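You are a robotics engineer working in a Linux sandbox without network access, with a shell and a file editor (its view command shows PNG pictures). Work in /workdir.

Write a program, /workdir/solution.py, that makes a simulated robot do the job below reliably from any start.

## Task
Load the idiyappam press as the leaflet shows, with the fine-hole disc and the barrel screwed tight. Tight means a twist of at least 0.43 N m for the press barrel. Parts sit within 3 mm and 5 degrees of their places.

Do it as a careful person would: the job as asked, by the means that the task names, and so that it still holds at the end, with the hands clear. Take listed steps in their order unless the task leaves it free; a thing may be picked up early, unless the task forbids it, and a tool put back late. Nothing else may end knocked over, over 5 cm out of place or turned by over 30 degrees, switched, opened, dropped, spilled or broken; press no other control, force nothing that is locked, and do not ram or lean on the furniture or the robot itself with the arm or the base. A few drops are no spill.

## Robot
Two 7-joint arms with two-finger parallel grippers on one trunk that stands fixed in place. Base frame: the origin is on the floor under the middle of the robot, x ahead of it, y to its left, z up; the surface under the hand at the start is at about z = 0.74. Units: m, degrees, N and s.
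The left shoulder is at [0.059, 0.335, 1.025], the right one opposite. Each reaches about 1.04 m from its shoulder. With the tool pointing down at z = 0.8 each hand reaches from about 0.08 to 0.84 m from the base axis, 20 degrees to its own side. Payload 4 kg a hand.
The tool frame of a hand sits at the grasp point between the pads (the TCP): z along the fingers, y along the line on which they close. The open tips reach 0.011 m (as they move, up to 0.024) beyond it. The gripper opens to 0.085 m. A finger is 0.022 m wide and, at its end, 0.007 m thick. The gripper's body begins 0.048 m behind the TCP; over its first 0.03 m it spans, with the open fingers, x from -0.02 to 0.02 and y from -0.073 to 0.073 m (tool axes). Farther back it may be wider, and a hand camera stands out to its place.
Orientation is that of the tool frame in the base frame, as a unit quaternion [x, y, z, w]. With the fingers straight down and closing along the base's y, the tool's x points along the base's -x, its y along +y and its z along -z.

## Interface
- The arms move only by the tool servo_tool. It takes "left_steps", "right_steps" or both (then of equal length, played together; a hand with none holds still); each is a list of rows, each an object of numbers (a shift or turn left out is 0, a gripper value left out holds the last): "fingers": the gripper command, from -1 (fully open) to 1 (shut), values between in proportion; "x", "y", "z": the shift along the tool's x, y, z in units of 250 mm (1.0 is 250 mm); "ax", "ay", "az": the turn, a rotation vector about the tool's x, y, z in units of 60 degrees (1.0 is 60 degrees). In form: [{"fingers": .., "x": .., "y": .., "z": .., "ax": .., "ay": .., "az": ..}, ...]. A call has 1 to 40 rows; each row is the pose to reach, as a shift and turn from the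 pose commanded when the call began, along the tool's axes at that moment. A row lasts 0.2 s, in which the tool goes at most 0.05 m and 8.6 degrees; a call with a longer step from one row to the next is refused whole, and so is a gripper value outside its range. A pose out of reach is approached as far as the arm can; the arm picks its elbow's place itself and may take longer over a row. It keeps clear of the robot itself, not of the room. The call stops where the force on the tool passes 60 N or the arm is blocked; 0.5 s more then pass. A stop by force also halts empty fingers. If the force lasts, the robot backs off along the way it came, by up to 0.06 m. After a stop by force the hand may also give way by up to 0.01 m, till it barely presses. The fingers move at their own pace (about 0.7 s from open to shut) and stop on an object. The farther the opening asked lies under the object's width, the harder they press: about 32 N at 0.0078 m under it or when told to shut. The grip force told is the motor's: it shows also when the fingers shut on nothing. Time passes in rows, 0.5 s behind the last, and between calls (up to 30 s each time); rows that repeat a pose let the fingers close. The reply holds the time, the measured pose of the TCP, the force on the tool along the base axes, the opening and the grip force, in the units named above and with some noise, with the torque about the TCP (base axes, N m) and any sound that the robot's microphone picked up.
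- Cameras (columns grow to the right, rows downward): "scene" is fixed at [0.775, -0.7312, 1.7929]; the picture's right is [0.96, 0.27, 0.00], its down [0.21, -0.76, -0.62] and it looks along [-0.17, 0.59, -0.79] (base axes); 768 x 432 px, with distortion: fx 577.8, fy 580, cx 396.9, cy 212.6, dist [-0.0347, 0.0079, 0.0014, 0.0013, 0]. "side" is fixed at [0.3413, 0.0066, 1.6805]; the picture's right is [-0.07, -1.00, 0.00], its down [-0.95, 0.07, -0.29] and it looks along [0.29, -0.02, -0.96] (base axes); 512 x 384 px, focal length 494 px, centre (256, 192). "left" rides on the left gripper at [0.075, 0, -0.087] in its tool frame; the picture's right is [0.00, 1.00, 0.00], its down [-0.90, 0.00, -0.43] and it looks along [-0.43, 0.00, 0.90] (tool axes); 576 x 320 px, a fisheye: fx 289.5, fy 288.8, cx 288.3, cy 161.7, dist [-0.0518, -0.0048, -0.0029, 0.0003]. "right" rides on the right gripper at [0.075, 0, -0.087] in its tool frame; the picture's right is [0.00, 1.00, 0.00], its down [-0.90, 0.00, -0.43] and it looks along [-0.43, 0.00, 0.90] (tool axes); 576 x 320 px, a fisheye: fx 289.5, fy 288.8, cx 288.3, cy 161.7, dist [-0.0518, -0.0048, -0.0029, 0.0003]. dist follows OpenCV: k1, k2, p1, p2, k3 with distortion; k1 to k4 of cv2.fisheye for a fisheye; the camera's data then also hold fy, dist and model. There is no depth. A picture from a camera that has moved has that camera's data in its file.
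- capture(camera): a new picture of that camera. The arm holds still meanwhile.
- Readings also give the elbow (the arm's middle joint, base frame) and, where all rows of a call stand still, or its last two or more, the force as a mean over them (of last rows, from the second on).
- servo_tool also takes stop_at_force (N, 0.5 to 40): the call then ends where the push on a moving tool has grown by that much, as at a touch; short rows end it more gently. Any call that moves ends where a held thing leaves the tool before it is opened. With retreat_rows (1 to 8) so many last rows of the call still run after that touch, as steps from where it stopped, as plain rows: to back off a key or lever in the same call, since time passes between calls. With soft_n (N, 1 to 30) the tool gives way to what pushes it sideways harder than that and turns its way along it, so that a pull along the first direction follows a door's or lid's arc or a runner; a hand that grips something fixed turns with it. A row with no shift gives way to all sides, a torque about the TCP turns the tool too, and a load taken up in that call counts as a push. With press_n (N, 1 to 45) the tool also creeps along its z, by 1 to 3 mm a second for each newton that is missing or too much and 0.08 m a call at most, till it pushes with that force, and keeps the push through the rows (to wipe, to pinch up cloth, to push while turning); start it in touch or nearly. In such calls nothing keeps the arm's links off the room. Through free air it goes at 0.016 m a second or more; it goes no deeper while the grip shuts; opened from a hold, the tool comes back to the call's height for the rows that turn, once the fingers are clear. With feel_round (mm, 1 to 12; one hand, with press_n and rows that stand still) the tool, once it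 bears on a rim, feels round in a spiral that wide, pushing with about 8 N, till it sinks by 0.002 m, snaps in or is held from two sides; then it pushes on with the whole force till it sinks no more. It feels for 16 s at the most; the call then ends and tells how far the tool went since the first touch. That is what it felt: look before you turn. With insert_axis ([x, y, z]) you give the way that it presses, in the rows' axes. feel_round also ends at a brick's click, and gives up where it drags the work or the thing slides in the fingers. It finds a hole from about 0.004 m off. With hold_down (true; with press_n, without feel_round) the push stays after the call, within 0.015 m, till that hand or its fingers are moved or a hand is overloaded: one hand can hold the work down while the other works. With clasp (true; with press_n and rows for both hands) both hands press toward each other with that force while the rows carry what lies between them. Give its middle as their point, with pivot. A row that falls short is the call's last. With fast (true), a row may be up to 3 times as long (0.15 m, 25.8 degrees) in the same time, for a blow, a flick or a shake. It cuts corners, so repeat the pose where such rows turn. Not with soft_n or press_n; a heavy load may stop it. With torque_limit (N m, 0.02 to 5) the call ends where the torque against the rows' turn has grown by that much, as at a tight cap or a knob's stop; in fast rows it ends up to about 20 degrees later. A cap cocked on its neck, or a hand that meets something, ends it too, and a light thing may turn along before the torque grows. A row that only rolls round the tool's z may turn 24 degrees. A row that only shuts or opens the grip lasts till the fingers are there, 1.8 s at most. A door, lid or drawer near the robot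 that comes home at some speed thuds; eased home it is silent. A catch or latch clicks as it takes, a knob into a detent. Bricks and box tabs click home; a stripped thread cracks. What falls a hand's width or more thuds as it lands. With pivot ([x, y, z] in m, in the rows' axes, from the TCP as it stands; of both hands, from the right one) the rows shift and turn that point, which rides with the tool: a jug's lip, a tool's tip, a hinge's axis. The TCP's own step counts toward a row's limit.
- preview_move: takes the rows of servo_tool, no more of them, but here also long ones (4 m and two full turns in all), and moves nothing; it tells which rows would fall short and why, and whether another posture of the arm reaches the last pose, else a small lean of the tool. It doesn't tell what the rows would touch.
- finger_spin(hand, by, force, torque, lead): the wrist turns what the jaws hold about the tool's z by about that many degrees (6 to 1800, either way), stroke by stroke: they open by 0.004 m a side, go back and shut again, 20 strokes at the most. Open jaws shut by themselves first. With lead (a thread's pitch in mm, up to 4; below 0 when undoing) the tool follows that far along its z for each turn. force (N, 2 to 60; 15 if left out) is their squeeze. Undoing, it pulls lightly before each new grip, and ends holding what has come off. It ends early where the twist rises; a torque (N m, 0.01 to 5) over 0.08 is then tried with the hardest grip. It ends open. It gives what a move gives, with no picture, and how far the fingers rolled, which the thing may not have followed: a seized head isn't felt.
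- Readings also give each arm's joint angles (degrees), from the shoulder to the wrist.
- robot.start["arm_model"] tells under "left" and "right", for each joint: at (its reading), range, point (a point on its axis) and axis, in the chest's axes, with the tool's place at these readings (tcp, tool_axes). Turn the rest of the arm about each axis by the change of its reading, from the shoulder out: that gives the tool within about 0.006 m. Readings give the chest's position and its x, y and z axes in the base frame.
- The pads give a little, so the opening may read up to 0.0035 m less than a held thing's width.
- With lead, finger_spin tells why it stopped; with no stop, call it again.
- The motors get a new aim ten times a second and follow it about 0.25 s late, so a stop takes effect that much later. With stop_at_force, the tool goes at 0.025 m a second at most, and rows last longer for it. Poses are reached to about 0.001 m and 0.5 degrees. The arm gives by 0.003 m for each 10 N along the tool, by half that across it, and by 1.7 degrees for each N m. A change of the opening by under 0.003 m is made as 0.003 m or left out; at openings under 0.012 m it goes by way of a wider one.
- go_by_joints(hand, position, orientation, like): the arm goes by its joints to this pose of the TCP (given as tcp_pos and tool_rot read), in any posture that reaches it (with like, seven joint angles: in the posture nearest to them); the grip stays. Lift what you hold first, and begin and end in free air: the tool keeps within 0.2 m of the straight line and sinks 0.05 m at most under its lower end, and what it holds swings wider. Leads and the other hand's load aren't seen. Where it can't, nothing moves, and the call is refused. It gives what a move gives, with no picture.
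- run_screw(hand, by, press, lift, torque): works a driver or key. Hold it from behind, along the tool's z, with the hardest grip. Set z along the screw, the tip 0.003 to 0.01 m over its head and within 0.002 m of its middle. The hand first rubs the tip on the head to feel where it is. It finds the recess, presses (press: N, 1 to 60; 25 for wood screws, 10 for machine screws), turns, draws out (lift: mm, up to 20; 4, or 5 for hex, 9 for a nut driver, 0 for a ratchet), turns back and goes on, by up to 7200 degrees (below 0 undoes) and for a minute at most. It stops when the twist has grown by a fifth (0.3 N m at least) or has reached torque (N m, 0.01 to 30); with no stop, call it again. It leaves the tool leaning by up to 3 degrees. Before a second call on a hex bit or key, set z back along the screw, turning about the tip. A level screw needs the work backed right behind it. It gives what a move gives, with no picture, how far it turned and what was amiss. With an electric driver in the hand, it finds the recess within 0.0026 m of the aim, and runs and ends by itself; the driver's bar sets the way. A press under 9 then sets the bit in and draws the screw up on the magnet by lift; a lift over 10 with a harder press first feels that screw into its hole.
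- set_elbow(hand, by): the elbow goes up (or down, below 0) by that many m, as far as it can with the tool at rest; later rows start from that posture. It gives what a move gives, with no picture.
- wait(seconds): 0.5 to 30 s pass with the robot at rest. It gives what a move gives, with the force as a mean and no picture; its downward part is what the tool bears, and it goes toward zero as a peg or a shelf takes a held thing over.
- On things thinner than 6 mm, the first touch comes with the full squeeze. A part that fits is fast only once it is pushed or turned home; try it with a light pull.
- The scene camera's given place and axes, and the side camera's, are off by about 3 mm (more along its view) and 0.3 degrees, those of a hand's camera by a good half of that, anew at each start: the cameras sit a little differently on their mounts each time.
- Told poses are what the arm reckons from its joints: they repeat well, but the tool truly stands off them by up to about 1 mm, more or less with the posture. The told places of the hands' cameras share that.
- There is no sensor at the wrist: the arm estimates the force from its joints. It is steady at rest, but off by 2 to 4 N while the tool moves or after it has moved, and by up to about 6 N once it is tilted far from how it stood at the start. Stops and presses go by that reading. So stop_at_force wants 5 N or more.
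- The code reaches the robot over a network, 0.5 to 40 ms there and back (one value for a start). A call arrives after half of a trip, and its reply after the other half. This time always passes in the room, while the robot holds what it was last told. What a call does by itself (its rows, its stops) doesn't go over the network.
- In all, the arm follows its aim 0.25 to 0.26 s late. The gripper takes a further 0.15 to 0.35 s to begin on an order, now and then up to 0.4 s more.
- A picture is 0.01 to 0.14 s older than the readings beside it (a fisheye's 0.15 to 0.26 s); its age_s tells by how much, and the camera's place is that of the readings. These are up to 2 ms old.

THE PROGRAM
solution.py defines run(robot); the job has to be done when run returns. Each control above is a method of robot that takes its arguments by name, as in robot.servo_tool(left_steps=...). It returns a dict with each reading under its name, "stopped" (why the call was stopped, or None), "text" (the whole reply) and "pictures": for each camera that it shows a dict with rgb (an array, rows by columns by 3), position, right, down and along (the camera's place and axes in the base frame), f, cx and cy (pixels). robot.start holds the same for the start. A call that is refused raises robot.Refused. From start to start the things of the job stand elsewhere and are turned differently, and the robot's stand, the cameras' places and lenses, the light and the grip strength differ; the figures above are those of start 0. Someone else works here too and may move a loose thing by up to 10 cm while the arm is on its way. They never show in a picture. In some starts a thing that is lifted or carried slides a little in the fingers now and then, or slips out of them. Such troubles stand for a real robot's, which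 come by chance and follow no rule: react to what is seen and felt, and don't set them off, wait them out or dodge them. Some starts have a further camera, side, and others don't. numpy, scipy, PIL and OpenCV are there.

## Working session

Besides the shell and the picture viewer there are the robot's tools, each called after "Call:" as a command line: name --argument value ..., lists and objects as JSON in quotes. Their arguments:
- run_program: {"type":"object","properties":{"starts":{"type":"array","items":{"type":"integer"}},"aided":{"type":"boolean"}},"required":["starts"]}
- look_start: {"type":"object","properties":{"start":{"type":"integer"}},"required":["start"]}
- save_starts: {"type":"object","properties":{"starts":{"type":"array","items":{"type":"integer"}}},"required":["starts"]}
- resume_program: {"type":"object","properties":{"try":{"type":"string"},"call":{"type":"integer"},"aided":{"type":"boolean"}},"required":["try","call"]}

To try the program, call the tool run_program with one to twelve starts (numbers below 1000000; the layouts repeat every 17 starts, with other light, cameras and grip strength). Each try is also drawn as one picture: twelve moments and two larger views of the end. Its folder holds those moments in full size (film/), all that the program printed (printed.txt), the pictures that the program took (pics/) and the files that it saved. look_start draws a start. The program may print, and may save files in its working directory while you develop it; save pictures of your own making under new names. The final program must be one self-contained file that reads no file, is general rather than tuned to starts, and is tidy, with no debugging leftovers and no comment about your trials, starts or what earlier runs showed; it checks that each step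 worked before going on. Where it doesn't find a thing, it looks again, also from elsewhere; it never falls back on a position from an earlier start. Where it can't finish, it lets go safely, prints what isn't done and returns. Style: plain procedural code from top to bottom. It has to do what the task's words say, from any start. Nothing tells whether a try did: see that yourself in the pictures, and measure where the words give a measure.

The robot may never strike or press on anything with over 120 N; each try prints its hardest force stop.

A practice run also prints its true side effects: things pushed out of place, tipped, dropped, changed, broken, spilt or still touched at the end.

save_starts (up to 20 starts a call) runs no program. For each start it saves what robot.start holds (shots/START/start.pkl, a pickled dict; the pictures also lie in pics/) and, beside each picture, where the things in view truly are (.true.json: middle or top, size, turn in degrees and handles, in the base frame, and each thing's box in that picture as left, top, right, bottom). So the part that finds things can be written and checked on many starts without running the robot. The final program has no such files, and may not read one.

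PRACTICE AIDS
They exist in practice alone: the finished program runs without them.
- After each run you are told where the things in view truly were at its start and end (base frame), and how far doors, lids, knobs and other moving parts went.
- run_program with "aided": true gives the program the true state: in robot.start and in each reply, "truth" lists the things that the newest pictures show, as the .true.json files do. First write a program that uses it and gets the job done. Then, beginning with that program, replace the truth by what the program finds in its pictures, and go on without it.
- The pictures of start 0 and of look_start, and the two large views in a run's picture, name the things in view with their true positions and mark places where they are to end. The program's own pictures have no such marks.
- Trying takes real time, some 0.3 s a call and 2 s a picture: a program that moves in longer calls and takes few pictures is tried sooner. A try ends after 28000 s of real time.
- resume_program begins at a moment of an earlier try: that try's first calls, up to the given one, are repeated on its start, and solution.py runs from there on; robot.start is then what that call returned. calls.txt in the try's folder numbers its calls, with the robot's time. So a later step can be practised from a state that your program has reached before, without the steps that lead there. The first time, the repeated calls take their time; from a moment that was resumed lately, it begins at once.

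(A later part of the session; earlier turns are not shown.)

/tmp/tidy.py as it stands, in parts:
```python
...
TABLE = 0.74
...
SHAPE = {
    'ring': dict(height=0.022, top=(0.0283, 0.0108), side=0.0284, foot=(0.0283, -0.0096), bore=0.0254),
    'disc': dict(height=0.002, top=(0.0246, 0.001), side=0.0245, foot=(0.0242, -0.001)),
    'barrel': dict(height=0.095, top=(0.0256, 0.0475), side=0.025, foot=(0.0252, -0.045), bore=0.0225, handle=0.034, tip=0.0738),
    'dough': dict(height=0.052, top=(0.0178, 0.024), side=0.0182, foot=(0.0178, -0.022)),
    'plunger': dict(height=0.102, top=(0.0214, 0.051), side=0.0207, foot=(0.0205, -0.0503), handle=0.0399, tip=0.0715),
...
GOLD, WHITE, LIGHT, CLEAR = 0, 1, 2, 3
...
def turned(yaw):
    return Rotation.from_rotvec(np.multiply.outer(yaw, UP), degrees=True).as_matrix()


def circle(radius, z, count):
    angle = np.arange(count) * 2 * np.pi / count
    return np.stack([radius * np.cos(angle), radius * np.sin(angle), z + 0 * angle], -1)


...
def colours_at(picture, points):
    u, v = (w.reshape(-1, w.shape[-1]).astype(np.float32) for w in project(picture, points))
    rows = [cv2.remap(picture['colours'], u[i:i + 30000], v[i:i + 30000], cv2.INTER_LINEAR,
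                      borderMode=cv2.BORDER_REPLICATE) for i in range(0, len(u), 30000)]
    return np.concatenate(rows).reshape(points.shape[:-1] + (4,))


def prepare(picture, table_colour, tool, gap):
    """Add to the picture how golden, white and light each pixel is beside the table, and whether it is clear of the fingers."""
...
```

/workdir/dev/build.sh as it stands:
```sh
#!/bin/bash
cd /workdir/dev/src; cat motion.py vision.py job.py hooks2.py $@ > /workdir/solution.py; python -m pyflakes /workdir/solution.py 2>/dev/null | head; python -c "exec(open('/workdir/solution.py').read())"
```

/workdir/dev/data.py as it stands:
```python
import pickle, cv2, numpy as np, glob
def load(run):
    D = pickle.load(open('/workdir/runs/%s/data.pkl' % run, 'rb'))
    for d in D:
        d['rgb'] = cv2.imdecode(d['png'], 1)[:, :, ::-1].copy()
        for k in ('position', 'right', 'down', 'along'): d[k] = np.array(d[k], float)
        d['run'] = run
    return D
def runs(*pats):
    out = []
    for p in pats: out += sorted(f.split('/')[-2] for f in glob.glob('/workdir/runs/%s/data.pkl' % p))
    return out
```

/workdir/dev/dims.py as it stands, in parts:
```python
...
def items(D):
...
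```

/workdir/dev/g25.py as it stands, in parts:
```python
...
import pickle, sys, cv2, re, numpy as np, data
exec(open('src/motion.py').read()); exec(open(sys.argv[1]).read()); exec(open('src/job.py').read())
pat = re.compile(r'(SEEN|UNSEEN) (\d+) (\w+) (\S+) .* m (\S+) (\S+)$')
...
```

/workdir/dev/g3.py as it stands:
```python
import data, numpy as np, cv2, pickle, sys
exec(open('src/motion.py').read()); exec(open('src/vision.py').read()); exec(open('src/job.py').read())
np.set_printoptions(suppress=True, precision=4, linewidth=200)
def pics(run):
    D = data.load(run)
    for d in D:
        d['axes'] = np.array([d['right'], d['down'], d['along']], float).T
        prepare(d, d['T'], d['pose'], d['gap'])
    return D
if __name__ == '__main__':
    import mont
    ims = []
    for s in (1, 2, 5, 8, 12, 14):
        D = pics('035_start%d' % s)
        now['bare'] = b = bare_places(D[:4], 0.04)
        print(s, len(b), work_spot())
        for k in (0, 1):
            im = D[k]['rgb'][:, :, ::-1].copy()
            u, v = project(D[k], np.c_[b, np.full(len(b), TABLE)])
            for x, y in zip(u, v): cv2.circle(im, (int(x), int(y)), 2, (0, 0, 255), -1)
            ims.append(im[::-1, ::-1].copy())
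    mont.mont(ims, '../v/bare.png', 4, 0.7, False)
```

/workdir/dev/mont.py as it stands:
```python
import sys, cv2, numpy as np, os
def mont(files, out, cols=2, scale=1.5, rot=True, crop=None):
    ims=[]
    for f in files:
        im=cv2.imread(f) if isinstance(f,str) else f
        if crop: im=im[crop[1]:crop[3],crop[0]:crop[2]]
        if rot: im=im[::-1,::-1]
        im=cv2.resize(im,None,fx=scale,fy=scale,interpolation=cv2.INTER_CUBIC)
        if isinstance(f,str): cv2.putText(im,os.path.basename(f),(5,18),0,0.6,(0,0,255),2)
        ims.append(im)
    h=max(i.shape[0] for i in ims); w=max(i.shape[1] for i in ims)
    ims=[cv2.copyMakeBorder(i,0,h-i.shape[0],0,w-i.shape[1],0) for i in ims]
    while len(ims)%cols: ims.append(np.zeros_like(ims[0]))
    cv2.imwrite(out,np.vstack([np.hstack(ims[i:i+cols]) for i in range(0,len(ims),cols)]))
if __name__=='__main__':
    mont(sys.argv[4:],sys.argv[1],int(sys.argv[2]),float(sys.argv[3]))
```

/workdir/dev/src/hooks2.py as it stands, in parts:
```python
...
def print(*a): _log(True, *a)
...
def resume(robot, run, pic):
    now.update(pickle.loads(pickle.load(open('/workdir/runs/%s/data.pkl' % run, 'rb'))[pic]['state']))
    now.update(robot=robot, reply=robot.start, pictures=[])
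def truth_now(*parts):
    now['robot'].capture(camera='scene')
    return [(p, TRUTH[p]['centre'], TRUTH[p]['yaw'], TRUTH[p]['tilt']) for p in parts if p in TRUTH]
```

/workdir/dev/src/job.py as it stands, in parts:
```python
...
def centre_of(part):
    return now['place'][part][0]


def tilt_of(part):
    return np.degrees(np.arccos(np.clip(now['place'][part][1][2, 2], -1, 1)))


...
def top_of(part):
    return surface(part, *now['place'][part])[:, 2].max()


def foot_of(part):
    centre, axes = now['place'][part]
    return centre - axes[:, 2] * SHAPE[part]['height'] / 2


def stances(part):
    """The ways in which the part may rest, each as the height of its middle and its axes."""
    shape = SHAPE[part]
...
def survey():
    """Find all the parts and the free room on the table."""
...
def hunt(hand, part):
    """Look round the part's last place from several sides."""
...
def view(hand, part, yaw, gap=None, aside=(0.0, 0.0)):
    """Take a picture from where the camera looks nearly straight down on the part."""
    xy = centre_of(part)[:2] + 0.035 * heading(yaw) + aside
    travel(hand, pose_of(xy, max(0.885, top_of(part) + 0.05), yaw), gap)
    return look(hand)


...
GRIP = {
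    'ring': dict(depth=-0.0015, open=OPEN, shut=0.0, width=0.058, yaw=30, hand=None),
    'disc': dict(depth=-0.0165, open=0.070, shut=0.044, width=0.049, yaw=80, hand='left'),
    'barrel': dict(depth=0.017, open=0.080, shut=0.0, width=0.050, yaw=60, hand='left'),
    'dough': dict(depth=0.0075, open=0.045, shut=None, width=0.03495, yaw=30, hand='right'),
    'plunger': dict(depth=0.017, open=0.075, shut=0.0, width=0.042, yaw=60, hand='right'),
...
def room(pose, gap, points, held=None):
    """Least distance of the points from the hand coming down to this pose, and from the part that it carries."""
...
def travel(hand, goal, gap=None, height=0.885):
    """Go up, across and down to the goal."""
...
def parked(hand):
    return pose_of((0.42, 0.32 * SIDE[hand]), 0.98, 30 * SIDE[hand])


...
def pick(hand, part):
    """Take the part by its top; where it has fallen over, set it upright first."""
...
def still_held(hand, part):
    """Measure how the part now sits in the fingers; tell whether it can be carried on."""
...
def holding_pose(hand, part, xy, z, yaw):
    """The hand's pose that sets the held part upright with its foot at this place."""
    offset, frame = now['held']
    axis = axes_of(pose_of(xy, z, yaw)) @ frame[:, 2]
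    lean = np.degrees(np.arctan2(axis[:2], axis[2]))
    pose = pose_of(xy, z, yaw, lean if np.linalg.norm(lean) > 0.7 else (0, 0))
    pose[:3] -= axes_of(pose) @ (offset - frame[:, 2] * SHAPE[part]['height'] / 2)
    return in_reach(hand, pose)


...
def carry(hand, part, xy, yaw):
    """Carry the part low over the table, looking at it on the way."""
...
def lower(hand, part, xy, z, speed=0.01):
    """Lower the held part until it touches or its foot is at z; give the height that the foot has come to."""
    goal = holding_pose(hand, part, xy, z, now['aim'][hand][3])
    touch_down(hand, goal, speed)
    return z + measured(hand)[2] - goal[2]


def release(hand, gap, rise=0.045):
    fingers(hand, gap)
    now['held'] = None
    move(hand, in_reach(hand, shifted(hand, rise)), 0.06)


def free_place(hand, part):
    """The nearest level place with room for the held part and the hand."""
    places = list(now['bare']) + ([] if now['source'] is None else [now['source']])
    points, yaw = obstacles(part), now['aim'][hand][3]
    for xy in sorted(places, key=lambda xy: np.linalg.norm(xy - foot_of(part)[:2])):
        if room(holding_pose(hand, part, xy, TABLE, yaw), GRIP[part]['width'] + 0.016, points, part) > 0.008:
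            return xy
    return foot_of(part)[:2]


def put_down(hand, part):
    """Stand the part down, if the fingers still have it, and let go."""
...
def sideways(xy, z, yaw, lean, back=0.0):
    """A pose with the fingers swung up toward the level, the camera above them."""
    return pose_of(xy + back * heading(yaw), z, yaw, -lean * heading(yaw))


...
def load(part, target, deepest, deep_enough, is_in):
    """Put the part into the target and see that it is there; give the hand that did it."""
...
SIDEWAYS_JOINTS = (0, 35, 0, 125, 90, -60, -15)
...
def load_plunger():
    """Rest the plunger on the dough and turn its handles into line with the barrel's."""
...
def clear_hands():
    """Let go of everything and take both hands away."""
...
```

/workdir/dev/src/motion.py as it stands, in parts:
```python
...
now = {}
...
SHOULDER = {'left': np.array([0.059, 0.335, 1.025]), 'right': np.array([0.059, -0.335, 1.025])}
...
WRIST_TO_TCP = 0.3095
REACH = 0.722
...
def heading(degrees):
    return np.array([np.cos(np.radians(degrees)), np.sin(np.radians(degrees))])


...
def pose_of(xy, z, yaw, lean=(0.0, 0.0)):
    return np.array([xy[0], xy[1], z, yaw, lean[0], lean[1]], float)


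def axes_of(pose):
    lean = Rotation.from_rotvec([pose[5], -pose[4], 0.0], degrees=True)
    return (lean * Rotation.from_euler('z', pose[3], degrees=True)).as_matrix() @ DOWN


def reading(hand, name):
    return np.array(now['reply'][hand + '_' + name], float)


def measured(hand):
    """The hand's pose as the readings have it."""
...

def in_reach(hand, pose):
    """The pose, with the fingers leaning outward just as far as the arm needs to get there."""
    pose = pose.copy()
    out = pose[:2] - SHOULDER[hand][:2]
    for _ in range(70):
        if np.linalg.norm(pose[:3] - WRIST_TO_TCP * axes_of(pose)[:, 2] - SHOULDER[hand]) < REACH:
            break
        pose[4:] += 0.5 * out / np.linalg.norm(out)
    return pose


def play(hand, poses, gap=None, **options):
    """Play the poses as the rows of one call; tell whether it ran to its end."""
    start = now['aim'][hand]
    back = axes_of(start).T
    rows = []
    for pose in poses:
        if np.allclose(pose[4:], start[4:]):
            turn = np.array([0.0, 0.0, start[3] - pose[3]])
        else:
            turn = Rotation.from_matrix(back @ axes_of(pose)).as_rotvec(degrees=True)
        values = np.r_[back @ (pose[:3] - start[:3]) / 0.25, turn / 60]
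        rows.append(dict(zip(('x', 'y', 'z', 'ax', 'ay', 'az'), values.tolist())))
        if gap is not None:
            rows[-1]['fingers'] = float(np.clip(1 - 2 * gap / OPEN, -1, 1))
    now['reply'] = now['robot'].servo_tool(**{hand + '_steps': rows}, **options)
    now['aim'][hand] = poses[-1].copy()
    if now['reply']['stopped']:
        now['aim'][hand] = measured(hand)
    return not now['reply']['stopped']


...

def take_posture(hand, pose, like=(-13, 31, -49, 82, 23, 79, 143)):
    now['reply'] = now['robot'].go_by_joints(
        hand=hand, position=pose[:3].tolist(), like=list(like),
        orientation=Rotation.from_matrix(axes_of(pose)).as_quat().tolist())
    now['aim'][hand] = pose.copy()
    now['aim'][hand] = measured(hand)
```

```bash
cd /workdir/dev && cp src/job.py src/job_058.py && cp src/motion.py src/motion_058.py && python - <<'E'
s=open('src/motion.py').read()
old=s[s.index('def in_reach('):s.index('def play(')]
new='''def in_reach(hand, pose, point=(0.0, 0.0, 0.0)):
    """The pose that brings this point of the tool to the given one, leaning outward just as far as the arm needs."""
    pose = pose.copy()
    out = pose[:2] - SHOULDER[hand][:2]
    for _ in range(70):
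        if np.linalg.norm(pose[:3] - axes_of(pose) @ np.add(point, [0, 0, WRIST_TO_TCP]) - SHOULDER[hand]) < REACH:
            break
        pose[4:] += 0.5 * out / np.linalg.norm(out)
    pose[:3] -= axes_of(pose) @ point
    return pose


'''
s=s.replace(old,new)
old=s[s.index('def take_posture('):]
new='''def take_posture(hand, pose, like=(-13, 31, -49, 82, 23, 79, 143)):
    """Go to the pose by the joints; where the arm finds no way there, aim a little higher."""
    for rise in np.linspace(0, 0.035, 8):
        try:
            now['reply'] = now['robot'].go_by_joints(
                hand=hand, position=(pose[:3] + [0, 0, rise]).tolist(), like=list(like),
                orientation=Rotation.from_matrix(axes_of(pose)).as_quat().tolist())
        except now['robot'].Refused:
            continue
        now['aim'][hand] = pose.copy()
        now['aim'][hand] = measured(hand)
        return
    raise RuntimeError(f'the {hand} arm finds no way to its posture')
'''
s=s.replace(old,new)
open('src/motion.py','w').write(s)

s=open('src/job.py').read()
old="""    pose[:3] -= axes_of(pose) @ (offset - frame[:, 2] * SHAPE[part]['height'] / 2)
    return in_reach(hand, pose)
"""
new="""    return in_reach(hand, pose, offset - frame[:, 2] * SHAPE[part]['height'] / 2)
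"""
assert old in s; s=s.replace(old,new)
old="""    xy = centre_of(part)[:2] + 0.035 * heading(yaw) + aside
    travel(hand, pose_of(xy, max(0.885, top_of(part) + 0.05), yaw), gap)
"""
new="""    centre, axes = now['place'][part]
    xy = centre[:2] + axes[:2, 2] * SHAPE[part]['height'] / 4 + 0.035 * heading(yaw) + aside
    pose = pose_of(xy, max(0.885, top_of(part) + 0.05), yaw)
    pose[:2] -= 0.0015 * in_reach(hand, pose)[4:]
    travel(hand, pose, gap)
"""
assert old in s; s=s.replace(old,new)
old="""        if room(holding_pose(hand, part, xy, TABLE, yaw), GRIP[part]['width'] + 0.016, points, part) > 0.008:
            return xy
"""
new="""        pose = holding_pose(hand, part, xy, TABLE, yaw)
        upright = axes_of(pose)[2] @ now['held'][1][:, 2] > np.cos(np.radians(6))
        if upright and room(pose, GRIP[part]['width'] + 0.016, points, part) > 0.008:
            return xy
"""
assert old in s; s=s.replace(old,new)
open('src/job.py','w').write(s)
E
cat > src/exp2.py <<'E'

def experiment(robot):
    resume(robot, '058_start1018', 69)
    for hand, yaw in (('left', 266), ('right', -30)):
        now['aim'][hand] = pose_of((0, 0), 0, yaw); now['aim'][hand] = measured(hand)
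    ring = measured('left')[:2]
    rng = np.random.default_rng(1)
    for k in range(30):
        goal = sideways(ring + rng.uniform(-1, 1, 2) * ([0.003, 0.003] if k < 20 else [0.015, 0.03]), 0.95, -100, 65, 0.2)
        t = now['reply']['clock']
        take_posture('right', goal, SIDEWAYS_JOINTS)
        a = '%d %s rise %.3f %s %.1fs' % (k, goal[:2], now['aim']['right'][2] - goal[2], reading('right', 'joint angles').round(), now['reply']['clock'] - t)
        t = now['reply']['clock']
        take_posture('right', parked('right'))
        print(a, '| back rise %.3f %.1fs' % (now['aim']['right'][2] - 0.98, now['reply']['clock'] - t))
E
./build.sh exp2.py
```

```text
(no output)
```

Call:
resume_program --try "058_start1018" --call 250 --aided true

```text
start 1018: the program ran to its end; ended at 904 s after 60 calls; force stops 0; side effects: press barrel is still touched; picture: runs/060_start1018/film.png
truly, at the start (base frame, m): press ring middle [0.684, 0.081, 0.751], turned -100.0 degrees; fine-hole disc middle [0.645, 0.326, 0.757], turned -95.0 degrees; dough roll middle [0.642, -0.075, 0.77], turned -87.0 degrees; press plunger middle [0.744, -0.11, 0.795], turned -87.0 degrees; press barrel middle [0.749, 0.317, 0.791], turned -95.0 degrees; slot disc middle [0.639, 0.257, 0.757], turned -95.0 degrees; star disc middle [0.651, 0.396, 0.757], turned -95.0 degrees; blue tray middle [0.699, 0.322, 0.748], turned -95.0 degrees; green tray middle [0.699, -0.112, 0.745], turned -87.0 degrees
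truly, at the end (base frame, m): press ring middle [0.462, -0.01, 0.751], turned 132.0 degrees; dough roll middle [0.642, -0.075, 0.77], turned -87.0 degrees; press plunger middle [0.744, -0.11, 0.795], turned -87.0 degrees; press barrel middle [0.462, -0.01, 0.794], turned 135.0 degrees; green tray middle [0.699, -0.112, 0.745], turned -87.0 degrees; slot disc middle [0.639, 0.256, 0.757], turned -95.0 degrees; blue tray middle [0.7, 0.321, 0.748], turned -95.0 degrees
se 0.000 8.5s
5 [ 0.4285 -0.2068] rise -0.000 [-21.  34.   7. 124. 112. -76. -21.] 8.6s | back rise 0.000 9.3s
6 [ 0.4259 -0.2053] rise 0.000 [-20.  34.   8. 125. 112. -76. -20.] 8.4s | back rise 0.000 8.5s
7 [ 0.4258 -0.2073] rise 0.000 [-21.  34.   7. 124. 113. -76. -20.] 10.7s | back rise 0.000 8.4s
8 [ 0.4248 -0.2076] rise 0.000 [-21.  34.   7. 124. 113. -76. -20.] 9.0s | back rise 0.000 8.4s
9 [ 0.4252 -0.2085] rise -0.000 [-20.  34.   8. 124. 113. -76. -20.] 9.1s | back rise 0.000 8.5s
10 [ 0.4285 -0.2084] rise -0.000 [-20.  34.   8. 124. 113. -77. -21.] 9.2s | back rise -0.000 11.9s
11 [ 0.4269 -0.2042] rise 0.000 [-20.  34.   7. 124. 112. -76. -20.] 8.7s | back rise -0.000 9.8s
12 [ 0.4297 -0.2057] rise -0.000 [-20.  34.   7. 124. 112. -76. -20.] 9.3s | back rise 0.000 9.7s
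13 [ 0.4272 -0.2084] rise 0.000 [-20.  34.   8. 124. 113. -77. -20.] 8.8s | back rise -0.000 10.4s
14 [ 0.4249 -0.2042] rise -0.000 [-21.  34.   7. 125. 112. -76. -20.] 8.5s | back rise 0.000 8.5s
15 [ 0.4271 -0.2094] rise -0.000 [-20.  34.   8. 124. 113. -77. -20.] 9.0s | back rise -0.000 9.0s
16 [ 0.4277 -0.2054] rise -0.000 [-20.  34.   7. 124. 112. -76. -20.] 8.5s | back rise -0.000 8.8s
17 [ 0.4276 -0.2046] rise 0.000 [-20.  34.   7. 124. 112. -76. -21.] 9.1s | back rise -0.000 9.1s
18 [ 0.4242 -0.2069] rise -0.000 [-21.  34.   7. 124. 113. -76. -20.] 9.0s | back rise 0.000 9.0s
19 [ 0.4267 -0.2097] rise -0.000 [-21.  34.   7. 124. 113. -76. -20.] 9.2s | back rise -0.000 8.6s
20 [ 0.4312 -0.1859] rise -0.000 [-17.  34.   7. 125. 109. -75. -20.] 10.5s | back rise 0.000 9.5s
21 [ 0.4298 -0.2215] rise -0.000 [-22.  35.   8. 122. 114. -78. -21.] 8.7s | back rise -0.000 8.5s
22 [ 0.4372 -0.2065] rise -0.000 [-19.  35.   8. 123. 112. -77. -21.] 8.5s | back rise -0.000 11.4s
23 [ 0.4273 -0.1919] rise -0.000 [-19.  34.   6. 125. 111. -75. -20.] 8.7s | back rise -0.000 9.0s
24 [ 0.4164 -0.1879] rise 0.000 [-19.  33.   6. 127. 110. -74. -19.] 8.9s | back rise 0.000 9.9s
25 [ 0.4325 -0.1898] rise 0.000 [-18.  34.   6. 125. 110. -75. -20.] 9.1s | back rise -0.000 8.7s
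26 [ 0.4177 -0.1889] rise -0.000 [-19.  33.   6. 127. 110. -74. -19.] 8.3s | back rise 0.000 8.4s
27 [ 0.4177 -0.2322] rise 0.000 [-24.  34.   8. 124. 116. -78. -20.] 9.5s | back rise -0.000 8.6s
28 [ 0.4376 -0.1854] rise -0.000 [-17.  34.   7. 124. 109. -75. -22.] 8.7s | back rise 0.000 8.6s
29 [ 0.4383 -0.2087] rise -0.000 [-20.  35.   7. 122. 112. -77. -21.] 9.8s | back rise -0.000 8.5s
END 904 s, 60 calls, 0 pictures
```

```bash
cd /workdir/dev && grep "^PIC 11[678] \|^PIC 97 " ../runs/058_start1017/full.txt; cat > src/exp2.py <<'E'

def experiment(robot):
    resume(robot, '058_start1017', 117)
    hunt('right', 'plunger')
    load_plunger()
    clear_hands()
E
./build.sh exp2.py
```

```text
PIC 97 call 383 still_held<still_held<shift_held<carry
PIC 116 call 430 still_held<still_held<shift_held<carry
PIC 117 call 437 hunt<load<load_plunger
PIC 118 call 440 hunt<load<load_plunger
```

Call:
resume_program --try "058_start1017" --call 437 --aided true

```text
start 1017: the program ran to its end; ended at 720 s after 80 calls; force stops 0; side effects: none; picture: runs/061_start1017/film.png
truly, at the start (base frame, m): press ring middle [0.694, 0.087, 0.751], turned -105.0 degrees; fine-hole disc middle [0.645, 0.326, 0.757], turned -97.0 degrees; dough roll middle [0.65, -0.096, 0.77], turned -81.0 degrees; press plunger middle [0.756, -0.12, 0.795], turned -81.0 degrees; press barrel middle [0.749, 0.312, 0.791], turned -97.0 degrees; slot disc middle [0.636, 0.256, 0.757], turned -97.0 degrees; star disc middle [0.654, 0.395, 0.757], turned -97.0 degrees; blue tray middle [0.7, 0.319, 0.748], turned -97.0 degrees; green tray middle [0.711, -0.127, 0.745], turned -81.0 degrees
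truly, at the end (base frame, m): press ring middle [0.458, 0.0, 0.751], turned 134.0 degrees; fine-hole disc middle [0.457, 0.0, 0.745], turned 174.0 degrees; dough roll middle [0.458, 0.001, 0.772], turned -72.0 degrees; press plunger middle [0.458, 0.0, 0.849], turned 126.0 degrees; press barrel middle [0.458, 0.0, 0.794], turned 126.0 degrees; slot disc middle [0.636, 0.256, 0.757], turned -97.0 degrees; star disc middle [0.654, 0.395, 0.757], turned -97.0 degrees; blue tray middle [0.7, 0.319, 0.748], turned -97.0 degrees; green tray middle [0.721, -0.125, 0.745], turned -80.0 degrees
 609.7 call 0 hunt right plunger from experiment
 625.1 call 12 stand_up right plunger from pick<load<load_plunger<experiment
 651.0 call 26 hunt right plunger from pick<load<load_plunger<experiment
END 720 s, 80 calls, 20 pictures
```

```bash
cd /workdir/dev && cat > src/exp2.py <<'E'

def experiment(robot):
    resume(robot, '058_start1017', 97)
    hand, part = 'right', 'plunger'
    still_held(hand, part)
    put_down(hand, part); hunt(hand, part); print(truth_now(part))
    for k in range(3):
        pick(hand, part)
        print('picked', now['aim'][hand], tilt_of(part))
        carry(hand, part, foot_of(part)[:2] - [0.025, 0], now['aim'][hand][3])
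        put_down(hand, part); hunt(hand, part); print(truth_now(part))
    pick(hand, part)
    carry(hand, part, np.array([0.795, -0.12]), now['aim'][hand][3])
    print('out', now['aim'][hand], tilt_of(part))
    lower(hand, part, np.array([0.795, -0.12]), TABLE - 0.002)
    release(hand, 0.058); hunt(hand, part); print(truth_now(part))
    pick(hand, part)
    print('picked', now['aim'][hand], tilt_of(part))
    carry(hand, part, foot_of(part)[:2] - [0.025, 0], now['aim'][hand][3])
    put_down(hand, part); hunt(hand, part); print(truth_now(part))
    load_plunger()
    clear_hands()
E
./build.sh exp2.py
```

```text
(no output)
```

Call:
resume_program --try "058_start1017" --call 383 --aided true

```text
start 1017: the program ran to its end; ended at 850 s after 258 calls; force stops 0; side effects: none; picture: runs/062_start1017/film.png
truly, at the start (base frame, m): press ring middle [0.694, 0.087, 0.751], turned -105.0 degrees; fine-hole disc middle [0.645, 0.326, 0.757], turned -97.0 degrees; dough roll middle [0.65, -0.096, 0.77], turned -81.0 degrees; press plunger middle [0.756, -0.12, 0.795], turned -81.0 degrees; press barrel middle [0.749, 0.312, 0.791], turned -97.0 degrees; slot disc middle [0.636, 0.256, 0.757], turned -97.0 degrees; star disc middle [0.654, 0.395, 0.757], turned -97.0 degrees; blue tray middle [0.7, 0.319, 0.748], turned -97.0 degrees; green tray middle [0.711, -0.127, 0.745], turned -81.0 degrees
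truly, at the end (base frame, m): press ring middle [0.457, 0.0, 0.751], turned 134.0 degrees; fine-hole disc middle [0.457, 0.0, 0.745], turned 174.0 degrees; dough roll middle [0.458, 0.001, 0.772], turned -72.0 degrees; press plunger middle [0.457, 0.001, 0.849], turned -53.0 degrees; press barrel middle [0.457, 0.0, 0.794], turned 126.0 degrees; slot disc middle [0.636, 0.256, 0.757], turned -97.0 degrees; star disc middle [0.654, 0.395, 0.757], turned -97.0 degrees; blue tray middle [0.7, 0.319, 0.748], turned -97.0 degrees; green tray middle [0.72, -0.126, 0.745], turned -81.0 degrees
HELD 0 plunger False [ 0.7005 -0.0847  0.7939] err [ 0.5  0.3 -1.1] foot err [1. 0.] yaw err -0.6 tilt 0.6/0 m 0.95 off [ 0.1  0.3 56.3]
 540.3 call 1 put_down right plunger from experiment
 559.8 call 16 hunt right plunger from experiment
[('plunger', [0.77, -0.117, 0.795], -57.0, 0)]
picked [  0.7713  -0.116    0.8281 -88.7993   5.7351   1.763 ] 5.368584577617551
HELD 12 plunger False [ 0.759  -0.1169  0.7952] err [ 1.   1.1 -0.8] foot err [4.3 0.9] yaw err 0.5 tilt 3.7/4 m 0.93 off [-2.2  1.  56.1]
 584.9 call 37 put_down right plunger from experiment
 602.6 call 51 hunt right plunger from experiment
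[('plunger', [0.772, -0.116, 0.795], -62.0, 0)]
picked [  0.7723  -0.1158   0.8272 -29.9326   6.2131   1.9098] 3.9831605932633547
 626.4 call 73 put_down right plunger from experiment
 642.5 call 86 hunt right plunger from experiment
[('plunger', [0.772, -0.117, 0.795], -57.0, 0)]
picked [  0.773   -0.1158   0.8275 -89.3707   6.2139   1.9074] 6.24126217488239
 668.4 call 110 put_down right plunger from experiment
 684.8 call 123 hunt right plunger from experiment
[('plunger', [0.774, -0.117, 0.795], -62.0, 0)]
out [  0.7869  -0.123    0.8482 -30.3412   9.4813  -0.4037] 6.121827839611831
 719.7 call 150 hunt right plunger from experiment
[('plunger', [0.793, -0.119, 0.795], -57.0, 0)]
picked [  0.7943  -0.1182   0.8278 -88.653    9.5917   2.8282] 9.355430085514099
 751.0 call 179 put_down right plunger from experiment
 777.0 call 201 hunt right plunger from experiment
[('plunger', [0.647, 0.02, 0.791], -61.0, 0)]
END 850 s, 258 calls, 88 pictures
```

```bash
cd /workdir/dev && cat > g27.py <<'E'
from g3 import *
import mont
S=[]
for run in data.runs('05[4-8]*'):
    D=pickle.load(open('/workdir/runs/%s/data.pkl'%run,'rb'))[:4]
    for d in D: d['run']=run
    S.append(D)
pickle.dump(S,open('/tmp/survey.pkl','wb'))
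E
python g27.py; cat > g28.py <<'E'
from g3 import *
import mont
S=pickle.load(open('/tmp/survey.pkl','rb'))
places = np.stack(np.meshgrid(np.arange(0.39, 0.76, 0.02), np.arange(-0.4, 0.41, 0.02)), -1).reshape(-1, 2)
def inside(t,P):
    l=(P-t['centre'][:2])@turned(t['yaw'])[:2,:2]
    q=np.abs(l)-np.array(t['size'][:2])/2
    return -(np.linalg.norm(np.maximum(q,0),axis=1)+np.minimum(q.max(1),0))
res={}
for D in S:
    for d in D:
        d['rgb'] = cv2.imdecode(d['png'], 1)[:, :, ::-1].copy(); d['position']=np.array(d['position'],float)
        d['axes'] = np.array([d['right'], d['down'], d['along']], float).T; prepare(d, d['T'], d['pose'], d['gap'])
    T=D[3]['all_truth']
    if 'green tray' not in T or 'blue tray' not in T: continue
    ins={k:inside(T[k+' tray'],places) for k in ('green','blue')}; depth=np.maximum(*ins.values())
    patch = np.vstack([circle(share * 0.04, TABLE, 20) for share in (0.3, 0.65, 1)])
    values = np.array([colours_at(p, np.c_[places, np.zeros(len(places))][:, None] + patch) for p in D])
    clear = values[..., CLEAR] > 0.5
    other = clear & ((np.abs(values[..., GOLD]) > 0.25) | (np.abs(values[..., WHITE]) > 0.55))
    tray = clear & (values[...,GOLD]<0.25) & ((values[..., GOLD] < -0.25) | (values[..., WHITE] < -0.55))
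    V=dict(bare=np.mean(other.any(0) | ~clear.any(0), 1) < 0.04,
           allother=np.mean((other|~clear).all(0)&clear.any(0),1)>0.96,
           anyother=np.mean(other.any(0),1)>0.96,
           anytray=np.mean(tray.any(0),1)>0.96,
           half=np.mean(other.sum(0)>clear.sum(0)/2,1)>0.96)
    for k,v in V.items():
        res.setdefault(k,[]).append((np.sum(v&(ins['green']>0.03)),np.sum(ins['green']>0.03),np.sum(v&(ins['blue']>0.03)),np.sum(ins['blue']>0.03),np.sum(v&(np.abs(depth)<0.026)),np.sum(v&(depth<-0.026)) ))
for k,r in res.items():
    r=np.array(r); print(k,len(r),'green %.1f/%.1f blue %.1f/%.1f'%tuple(r[:,:4].mean(0)),'on rim',r[:,4].sum(),'in runs',np.sum(r[:,4]>0),'outside %.1f'%r[:,5].mean(), 'green none',np.sum(r[:,0]==0))
E
python g28.py
```

```text
bare 60 green 0.0/61.3 blue 0.0/69.8 on rim 17 in runs 13 outside 333.1 green none 60
allother 60 green 0.0/61.3 blue 27.1/69.8 on rim 0 in runs 0 outside 0.0 green none 60
anyother 60 green 44.9/61.3 blue 65.5/69.8 on rim 1140 in runs 56 outside 1.0 green none 0
anytray 60 green 28.0/61.3 blue 17.2/69.8 on rim 102 in runs 38 outside 0.0 green none 0
half 60 green 0.3/61.3 blue 52.6/69.8 on rim 31 in runs 15 outside 0.0 green none 54
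```

```bash
cd /workdir/dev && ./build.sh && cp src/job.py src/job_063.py
```

```text
(no output)
```

Call:
run_program --starts '[1017,1018,1027,1028,1029,1030,1031,1032,1033,1034,1035,1036]' --aided true

```text
start 1017: the program ran to its end; ended at 531 s after 378 calls; force stops 0; side effects: none; picture: runs/063_start1017/film.png
truly, at the start (base frame, m): press ring middle [0.694, 0.087, 0.751], turned -105.0 degrees; fine-hole disc middle [0.645, 0.326, 0.757], turned -97.0 degrees; dough roll middle [0.65, -0.096, 0.77], turned -81.0 degrees; press plunger middle [0.756, -0.12, 0.795], turned -81.0 degrees; press barrel middle [0.749, 0.312, 0.791], turned -97.0 degrees; slot disc middle [0.636, 0.256, 0.757], turned -97.0 degrees; star disc middle [0.654, 0.395, 0.757], turned -97.0 degrees; blue tray middle [0.7, 0.319, 0.748], turned -97.0 degrees; green tray middle [0.711, -0.127, 0.745], turned -81.0 degrees
truly, at the end (base frame, m): press ring middle [0.454, -0.006, 0.751], turned 115.0 degrees; fine-hole disc middle [0.453, -0.007, 0.745], turned 152.0 degrees; dough roll middle [0.453, -0.006, 0.772], turned -71.0 degrees; press plunger middle [0.454, -0.006, 0.849], turned -61.0 degrees; press barrel middle [0.454, -0.006, 0.794], turned 118.0 degrees; slot disc middle [0.636, 0.256, 0.757], turned -97.0 degrees; star disc middle [0.654, 0.395, 0.757], turned -97.0 degrees; blue tray middle [0.7, 0.319, 0.748], turned -97.0 degrees; green tray middle [0.711, -0.127, 0.745], turned -81.0 degrees
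TWIST 0.82
The barrel is tight, at a twist of 0.82 N m.
The press is loaded.
END 531 s, 378 calls, 95 pictures

start 1018: the program ran to its end; ended at 509 s after 367 calls; force stops 0; side effects: none; picture: runs/063_start1018/film.png
truly, at the start (base frame, m): press ring middle [0.684, 0.081, 0.751], turned -100.0 degrees; fine-hole disc middle [0.645, 0.326, 0.757], turned -95.0 degrees; dough roll middle [0.642, -0.075, 0.77], turned -87.0 degrees; press plunger middle [0.744, -0.11, 0.795], turned -87.0 degrees; press barrel middle [0.749, 0.317, 0.791], turned -95.0 degrees; slot disc middle [0.639, 0.257, 0.757], turned -95.0 degrees; star disc middle [0.651, 0.396, 0.757], turned -95.0 degrees; blue tray middle [0.699, 0.322, 0.748], turned -95.0 degrees; green tray middle [0.699, -0.112, 0.745], turned -87.0 degrees
truly, at the end (base frame, m): press ring middle [0.462, -0.005, 0.751], turned 134.0 degrees; fine-hole disc middle [0.462, -0.006, 0.745], turned 170.0 degrees; dough roll middle [0.464, -0.003, 0.772], turned -88.0 degrees; press plunger middle [0.462, -0.005, 0.849], turned -48.0 degrees; press barrel middle [0.462, -0.005, 0.794], turned 131.0 degrees; slot disc middle [0.639, 0.257, 0.757], turned -95.0 degrees; star disc middle [0.651, 0.396, 0.757], turned -95.0 degrees; blue tray middle [0.699, 0.322, 0.748], turned -95.0 degrees; green tray middle [0.699, -0.112, 0.745], turned -87.0 degrees
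TWIST 0.87
The barrel is tight, at a twist of 0.87 N m.
The press is loaded.
END 509 s, 367 calls, 94 pictures

start 1027: the program ran to its end; ended at 497 s after 361 calls; force stops 0; side effects: none; picture: runs/063_start1027/film.png
truly, at the start (base frame, m): press ring middle [0.577, -0.037, 0.751], turned -115.0 degrees; fine-hole disc middle [0.556, 0.187, 0.757], turned -87.0 degrees; dough roll middle [0.564, -0.188, 0.77], turned -100.0 degrees; press plunger middle [0.656, -0.244, 0.795], turned -100.0 degrees; press barrel middle [0.66, 0.192, 0.791], turned -87.0 degrees; star disc middle [0.552, 0.257, 0.757], turned -87.0 degrees; slot disc middle [0.559, 0.117, 0.757], turned -87.0 degrees; blue tray middle [0.611, 0.19, 0.748], turned -87.0 degrees; green tray middle [0.612, -0.237, 0.745], turned -100.0 degrees
truly, at the end (base frame, m): press ring middle [0.448, -0.007, 0.751], turned 114.0 degrees; fine-hole disc middle [0.448, -0.007, 0.745], turned 167.0 degrees; dough roll middle [0.449, -0.006, 0.772], turned -95.0 degrees; press plunger middle [0.448, -0.007, 0.849], turned -53.0 degrees; press barrel middle [0.448, -0.007, 0.794], turned 126.0 degrees; star disc middle [0.552, 0.257, 0.757], turned -87.0 degrees; green tray middle [0.612, -0.237, 0.745], turned -100.0 degrees; blue tray middle [0.611, 0.19, 0.748], turned -87.0 degrees; slot disc middle [0.559, 0.117, 0.757], turned -87.0 degrees
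TWIST 0.95
The barrel is tight, at a twist of 0.95 N m.
The press is loaded.
END 497 s, 361 calls, 90 pictures

start 1028: the program ran to its end; ended at 508 s after 370 calls; force stops 0; side effects: none; picture: runs/063_start1028/film.png
truly, at the start (base frame, m): press ring middle [0.66, -0.072, 0.751], turned -95.0 degrees; fine-hole disc middle [0.59, 0.14, 0.757], turned -97.0 degrees; dough roll middle [0.603, -0.249, 0.77], turned -91.0 degrees; press plunger middle [0.702, -0.29, 0.795], turned -91.0 degrees; press barrel middle [0.694, 0.128, 0.791], turned -97.0 degrees; star disc middle [0.598, 0.21, 0.757], turned -97.0 degrees; slot disc middle [0.581, 0.071, 0.757], turned -97.0 degrees; blue tray middle [0.644, 0.134, 0.748], turned -97.0 degrees; green tray middle [0.657, -0.29, 0.745], turned -91.0 degrees
truly, at the end (base frame, m): press ring middle [0.459, -0.01, 0.751], turned 135.0 degrees; fine-hole disc middle [0.458, -0.01, 0.745], turned 164.0 degrees; dough roll middle [0.459, -0.009, 0.772], turned -93.0 degrees; press plunger middle [0.459, -0.01, 0.849], turned -53.0 degrees; press barrel middle [0.459, -0.01, 0.794], turned 126.0 degrees; star disc middle [0.598, 0.21, 0.757], turned -97.0 degrees; green tray middle [0.657, -0.29, 0.745], turned -91.0 degrees; slot disc middle [0.582, 0.071, 0.757], turned -97.0 degrees; blue tray middle [0.644, 0.134, 0.748], turned -97.0 degrees
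TWIST 0.87
The barrel is tight, at a twist of 0.87 N m.
The press is loaded.
END 508 s, 370 calls, 93 pictures

start 1029: the program ran to its end; ended at 591 s after 417 calls; force stops 0; side effects: none; picture: runs/063_start1029/film.png
truly, at the start (base frame, m): press ring middle [0.652, 0.046, 0.751], turned -77.0 degrees; fine-hole disc middle [0.607, 0.253, 0.757], turned -86.0 degrees; dough roll middle [0.612, -0.149, 0.77], turned -101.0 degrees; press plunger middle [0.702, -0.208, 0.795], turned -101.0 degrees; press barrel middle [0.712, 0.261, 0.791], turned -86.0 degrees; star disc middle [0.602, 0.323, 0.757], turned -86.0 degrees; slot disc middle [0.613, 0.184, 0.757], turned -86.0 degrees; blue tray middle [0.662, 0.257, 0.748], turned -86.0 degrees; green tray middle [0.658, -0.199, 0.745], turned -101.0 degrees
truly, at the end (base frame, m): press ring middle [0.448, 0.001, 0.751], turned 137.0 degrees; fine-hole disc middle [0.448, 0.002, 0.745], turned 158.0 degrees; dough roll middle [0.447, 0.0, 0.772], turned -103.0 degrees; press plunger middle [0.448, 0.002, 0.849], turned -59.0 degrees; press barrel middle [0.448, 0.001, 0.794], turned 120.0 degrees; star disc middle [0.602, 0.323, 0.757], turned -86.0 degrees; slot disc middle [0.613, 0.184, 0.757], turned -86.0 degrees; blue tray middle [0.662, 0.258, 0.748], turned -86.0 degrees; green tray middle [0.658, -0.199, 0.745], turned -101.0 degrees
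  42.9 call 18 hunt left ring from pick<set_ring
!61 l shift_held<carry<set_ring stopped in row 4 (left hand): the held thing left the tool; the comman []
LOST 13 ring gap 0.044 {'centre': [0.558, -0.008, 0.751], 'tilt': 0}
  61.4 call 39 put_down left ring from set_ring
TWIST 0.86
The barrel is tight, at a twist of 0.86 N m.
HELD 90 plunger False [ 0.6607 -0.1701  0.7931] err [-0.3 -0.1 -1.9] foot err [ 0.2 -0.5] yaw err -0.5 tilt 0.6/0 m 0.92 off [-2.1 -0.8 56. ]
 524.7 call 367 put_down right plunger from load<load_plunger
HELD 91 plunger False [ 0.6614 -0.1697  0.8011] err [1.4 0.3 6.1] foot err [1.8 0.1] yaw err -1.3 tilt 0.5/0 m 0.95 off [-2.1 -0.4 71.3]
!529 r shift_held<carry<put_down<load stopped in row 1 (right hand): the held thing left the tool; the comma []
LOST 92 plunger gap 0.0 {'centre': [0.66, -0.17, 0.795], 'tilt': 0}
 532.9 call 373 hunt right plunger from load<load_plunger
The press is loaded.
END 591 s, 417 calls, 109 pictures

start 1030: the program ran to its end; ended at 533 s after 387 calls; force stops 0; side effects: none; picture: runs/063_start1030/film.png
truly, at the start (base frame, m): press ring middle [0.696, -0.036, 0.751], turned -84.0 degrees; fine-hole disc middle [0.658, 0.185, 0.757], turned -83.0 degrees; dough roll middle [0.668, -0.196, 0.77], turned -91.0 degrees; press plunger middle [0.767, -0.237, 0.795], turned -91.0 degrees; press barrel middle [0.762, 0.198, 0.791], turned -83.0 degrees; slot disc middle [0.666, 0.115, 0.757], turned -83.0 degrees; green tray middle [0.722, -0.236, 0.745], turned -91.0 degrees; star disc middle [0.649, 0.254, 0.757], turned -83.0 degrees; blue tray middle [0.712, 0.192, 0.748], turned -83.0 degrees
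truly, at the end (base frame, m): press ring middle [0.457, -0.005, 0.751], turned 135.0 degrees; fine-hole disc middle [0.456, -0.006, 0.745], turned 159.0 degrees; dough roll middle [0.457, -0.004, 0.772], turned -93.0 degrees; press plunger middle [0.457, -0.006, 0.849], turned -61.0 degrees; press barrel middle [0.457, -0.005, 0.794], turned 117.0 degrees; star disc middle [0.649, 0.254, 0.757], turned -83.0 degrees; slot disc middle [0.666, 0.115, 0.757], turned -83.0 degrees; green tray middle [0.722, -0.236, 0.745], turned -91.0 degrees; blue tray middle [0.712, 0.192, 0.748], turned -83.0 degrees
TWIST 0.72
The barrel is tight, at a twist of 0.72 N m.
The press is loaded.
END 533 s, 387 calls, 97 pictures

start 1031: the program ran to its end; ended at 603 s after 450 calls; force stops 0; side effects: none; picture: runs/063_start1031/film.png
truly, at the start (base frame, m): press ring middle [0.661, -0.079, 0.751], turned -104.0 degrees; fine-hole disc middle [0.6, 0.117, 0.757], turned -77.0 degrees; dough roll middle [0.607, -0.247, 0.77], turned -89.0 degrees; press plunger middle [0.708, -0.285, 0.795], turned -89.0 degrees; press barrel middle [0.702, 0.141, 0.791], turned -77.0 degrees; green tray middle [0.663, -0.286, 0.745], turned -89.0 degrees; star disc middle [0.584, 0.185, 0.757], turned -77.0 degrees; slot disc middle [0.616, 0.049, 0.757], turned -77.0 degrees; blue tray middle [0.653, 0.129, 0.748], turned -77.0 degrees
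truly, at the end (base frame, m): press ring middle [0.453, -0.003, 0.751], turned 114.0 degrees; fine-hole disc middle [0.454, -0.002, 0.745], turned -170.0 degrees; dough roll middle [0.454, -0.003, 0.772], turned -95.0 degrees; press plunger middle [0.453, -0.003, 0.849], turned -61.0 degrees; press barrel middle [0.453, -0.003, 0.794], turned 119.0 degrees; star disc middle [0.584, 0.185, 0.757], turned -77.0 degrees; green tray middle [0.663, -0.286, 0.745], turned -89.0 degrees; blue tray middle [0.653, 0.129, 0.748], turned -77.0 degrees; slot disc middle [0.615, 0.049, 0.757], turned -77.0 degrees
!100 l shift_held<carry<bring_over<insert stopped in row 4 (left hand): the held thing left the tool; the comman []
LOST 28 disc gap 0.0432 {'centre': [0.539, 0.103, 0.75], 'tilt': 20}
  99.8 call 83 put_down left disc from load<load_disc
 102.9 call 85 hunt left disc from load<load_disc
 115.3 call 98 pinch_up_disc left from close_on<pick<load<load_disc
 126.6 call 104 hunt left disc from pick<load<load_disc
 135.1 call 114 hunt left disc from pick<load<load_disc
 145.8 call 125 pinch_up_disc left from close_on<pick<load<load_disc
HELD 52 barrel False [0.6747 0.1376 0.7916] err [-0.3  1.6  0.6] foot err [0.1 1.8] yaw err 0.2 tilt 0.5/0 m 0.96 off [-0.8  0.9 52.3]
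 190.5 call 165 put_down left barrel from load<load_barrel
 207.1 call 177 hunt left barrel from load<load_barrel
TWIST 0.78
The barrel is tight, at a twist of 0.78 N m.
The press is loaded.
END 603 s, 450 calls, 115 pictures

start 1032: the program ran to its end; ended at 505 s after 369 calls; force stops 0; side effects: none; picture: runs/063_start1032/film.png
truly, at the start (base frame, m): press ring middle [0.665, -0.065, 0.751], turned -92.0 degrees; fine-hole disc middle [0.602, 0.174, 0.757], turned -103.0 degrees; dough roll middle [0.582, -0.245, 0.77], turned -74.0 degrees; press plunger middle [0.689, -0.255, 0.795], turned -74.0 degrees; press barrel middle [0.705, 0.151, 0.791], turned -103.0 degrees; slot disc middle [0.587, 0.106, 0.757], turned -103.0 degrees; star disc middle [0.618, 0.243, 0.757], turned -103.0 degrees; green tray middle [0.646, -0.268, 0.745], turned -74.0 degrees; blue tray middle [0.656, 0.162, 0.748], turned -103.0 degrees
truly, at the end (base frame, m): press ring middle [0.454, 0.001, 0.751], turned 137.0 degrees; fine-hole disc middle [0.454, 0.001, 0.745], turned 167.0 degrees; dough roll middle [0.455, 0.002, 0.772], turned -75.0 degrees; press plunger middle [0.454, 0.0, 0.849], turned -53.0 degrees; press barrel middle [0.454, 0.001, 0.794], turned 126.0 degrees; star disc middle [0.618, 0.243, 0.757], turned -103.0 degrees; green tray middle [0.646, -0.268, 0.745], turned -74.0 degrees; slot disc middle [0.587, 0.106, 0.757], turned -103.0 degrees; blue tray middle [0.656, 0.162, 0.748], turned -103.0 degrees
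TWIST 0.87
The barrel is tight, at a twist of 0.87 N m.
The press is loaded.
END 505 s, 369 calls, 94 pictures

start 1033: the program ran to its end; ended at 523 s after 380 calls; force stops 0; side effects: none; picture: runs/063_start1033/film.png
truly, at the start (base frame, m): press ring middle [0.633, -0.03, 0.751], turned -75.0 degrees; fine-hole disc middle [0.604, 0.21, 0.757], turned -94.0 degrees; dough roll middle [0.607, -0.187, 0.77], turned -99.0 degrees; press plunger middle [0.699, -0.242, 0.795], turned -99.0 degrees; press barrel middle [0.709, 0.202, 0.791], turned -94.0 degrees; slot disc middle [0.599, 0.14, 0.757], turned -94.0 degrees; star disc middle [0.61, 0.28, 0.757], turned -94.0 degrees; blue tray middle [0.659, 0.206, 0.748], turned -94.0 degrees; green tray middle [0.655, -0.235, 0.745], turned -99.0 degrees
truly, at the end (base frame, m): press ring middle [0.459, 0.001, 0.751], turned 136.0 degrees; fine-hole disc middle [0.458, 0.001, 0.745], turned 160.0 degrees; dough roll middle [0.458, 0.001, 0.772], turned -93.0 degrees; press plunger middle [0.459, 0.0, 0.849], turned -61.0 degrees; press barrel middle [0.459, 0.001, 0.794], turned 118.0 degrees; star disc middle [0.61, 0.28, 0.757], turned -94.0 degrees; slot disc middle [0.599, 0.14, 0.757], turned -94.0 degrees; green tray middle [0.655, -0.235, 0.745], turned -99.0 degrees; blue tray middle [0.659, 0.205, 0.748], turned -94.0 degrees
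  30.3 call 19 hunt right ring from pick<set_ring
TWIST 0.87
The barrel is tight, at a twist of 0.87 N m.
The press is loaded.
END 523 s, 380 calls, 94 pictures

start 1034: the program ran to its end; ended at 527 s after 381 calls; force stops 0; side effects: none; picture: runs/063_start1034/film.png
truly, at the start (base frame, m): press ring middle [0.694, 0.087, 0.751], turned -105.0 degrees; fine-hole disc middle [0.645, 0.326, 0.757], turned -97.0 degrees; dough roll middle [0.65, -0.096, 0.77], turned -81.0 degrees; press plunger middle [0.756, -0.12, 0.795], turned -81.0 degrees; press barrel middle [0.749, 0.313, 0.791], turned -97.0 degrees; green tray middle [0.711, -0.127, 0.745], turned -81.0 degrees; slot disc middle [0.636, 0.257, 0.757], turned -97.0 degrees
truly, at the end (base frame, m): press ring middle [0.452, -0.003, 0.751], turned 114.0 degrees; fine-hole disc middle [0.452, -0.004, 0.745], turned 154.0 degrees; dough roll middle [0.451, -0.002, 0.772], turned -74.0 degrees; press plunger middle [0.452, -0.003, 0.849], turned -61.0 degrees; press barrel middle [0.452, -0.003, 0.794], turned 118.0 degrees; slot disc middle [0.636, 0.257, 0.757], turned -97.0 degrees; star disc middle [0.654, 0.395, 0.757], turned -97.0 degrees; blue tray middle [0.7, 0.319, 0.748], turned -97.0 degrees; green tray middle [0.711, -0.127, 0.745], turned -81.0 degrees
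TWIST 0.79
The barrel is tight, at a twist of 0.79 N m.
The press is loaded.
END 527 s, 381 calls, 95 pictures

start 1035: the program ran to its end; ended at 517 s after 374 calls; force stops 0; side effects: none; picture: runs/063_start1035/film.png
truly, at the start (base frame, m): press ring middle [0.684, 0.081, 0.751], turned -100.0 degrees; fine-hole disc middle [0.645, 0.327, 0.757], turned -95.0 degrees; dough roll middle [0.642, -0.075, 0.77], turned -87.0 degrees; press plunger middle [0.744, -0.109, 0.795], turned -87.0 degrees; press barrel middle [0.749, 0.318, 0.791], turned -95.0 degrees; slot disc middle [0.639, 0.257, 0.757], turned -95.0 degrees; star disc middle [0.651, 0.396, 0.757], turned -95.0 degrees; blue tray middle [0.699, 0.322, 0.748], turned -95.0 degrees; green tray middle [0.699, -0.112, 0.745], turned -87.0 degrees
truly, at the end (base frame, m): press ring middle [0.452, -0.007, 0.751], turned 131.0 degrees; fine-hole disc middle [0.451, -0.007, 0.745], turned 167.0 degrees; dough roll middle [0.453, -0.007, 0.772], turned -89.0 degrees; press plunger middle [0.451, -0.007, 0.849], turned -54.0 degrees; press barrel middle [0.452, -0.007, 0.794], turned 126.0 degrees; slot disc middle [0.639, 0.257, 0.757], turned -95.0 degrees; star disc middle [0.65, 0.396, 0.757], turned -95.0 degrees; blue tray middle [0.699, 0.322, 0.748], turned -95.0 degrees; green tray middle [0.699, -0.112, 0.745], turned -87.0 degrees
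TWIST 0.91
The barrel is tight, at a twist of 0.91 N m.
The press is loaded.
END 517 s, 374 calls, 94 pictures

start 1036: the program ran to its end; ended at 520 s after 380 calls; force stops 0; side effects: none; picture: runs/063_start1036/film.png
truly, at the start (base frame, m): press ring middle [0.568, 0.011, 0.751], turned -83.0 degrees; fine-hole disc middle [0.552, 0.23, 0.757], turned -87.0 degrees; dough roll middle [0.564, -0.14, 0.77], turned -93.0 degrees; press plunger middle [0.661, -0.186, 0.795], turned -93.0 degrees; press barrel middle [0.657, 0.236, 0.791], turned -87.0 degrees; slot disc middle [0.556, 0.16, 0.757], turned -87.0 degrees; star disc middle [0.549, 0.3, 0.757], turned -87.0 degrees; blue tray middle [0.607, 0.233, 0.748], turned -87.0 degrees; green tray middle [0.617, -0.183, 0.745], turned -93.0 degrees; leaflet middle [0.854, 0.028, 0.873], turned -92.0 degrees
truly, at the end (base frame, m): press ring middle [0.457, -0.009, 0.751], turned 136.0 degrees; fine-hole disc middle [0.458, -0.009, 0.745], turned 164.0 degrees; dough roll middle [0.457, -0.009, 0.772], turned -93.0 degrees; press plunger middle [0.457, -0.008, 0.849], turned -56.0 degrees; press barrel middle [0.457, -0.009, 0.794], turned 123.0 degrees; star disc middle [0.549, 0.3, 0.757], turned -87.0 degrees; slot disc middle [0.556, 0.16, 0.757], turned -87.0 degrees; blue tray middle [0.607, 0.233, 0.748], turned -87.0 degrees; green tray middle [0.617, -0.183, 0.745], turned -93.0 degrees
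  29.2 call 18 hunt left ring from pick<set_ring
!44 l shift_held<carry<set_ring stopped in row 5 (left hand): the held thing left the tool; the comman []
LOST 11 ring gap 0.0448 {'centre': [0.656, 0.026, 0.751], 'tilt': 0}
  43.9 call 34 put_down left ring from set_ring
TWIST 1.18
The barrel is tight, at a twist of 1.18 N m.
The press is loaded.
END 520 s, 380 calls, 94 pictures
```

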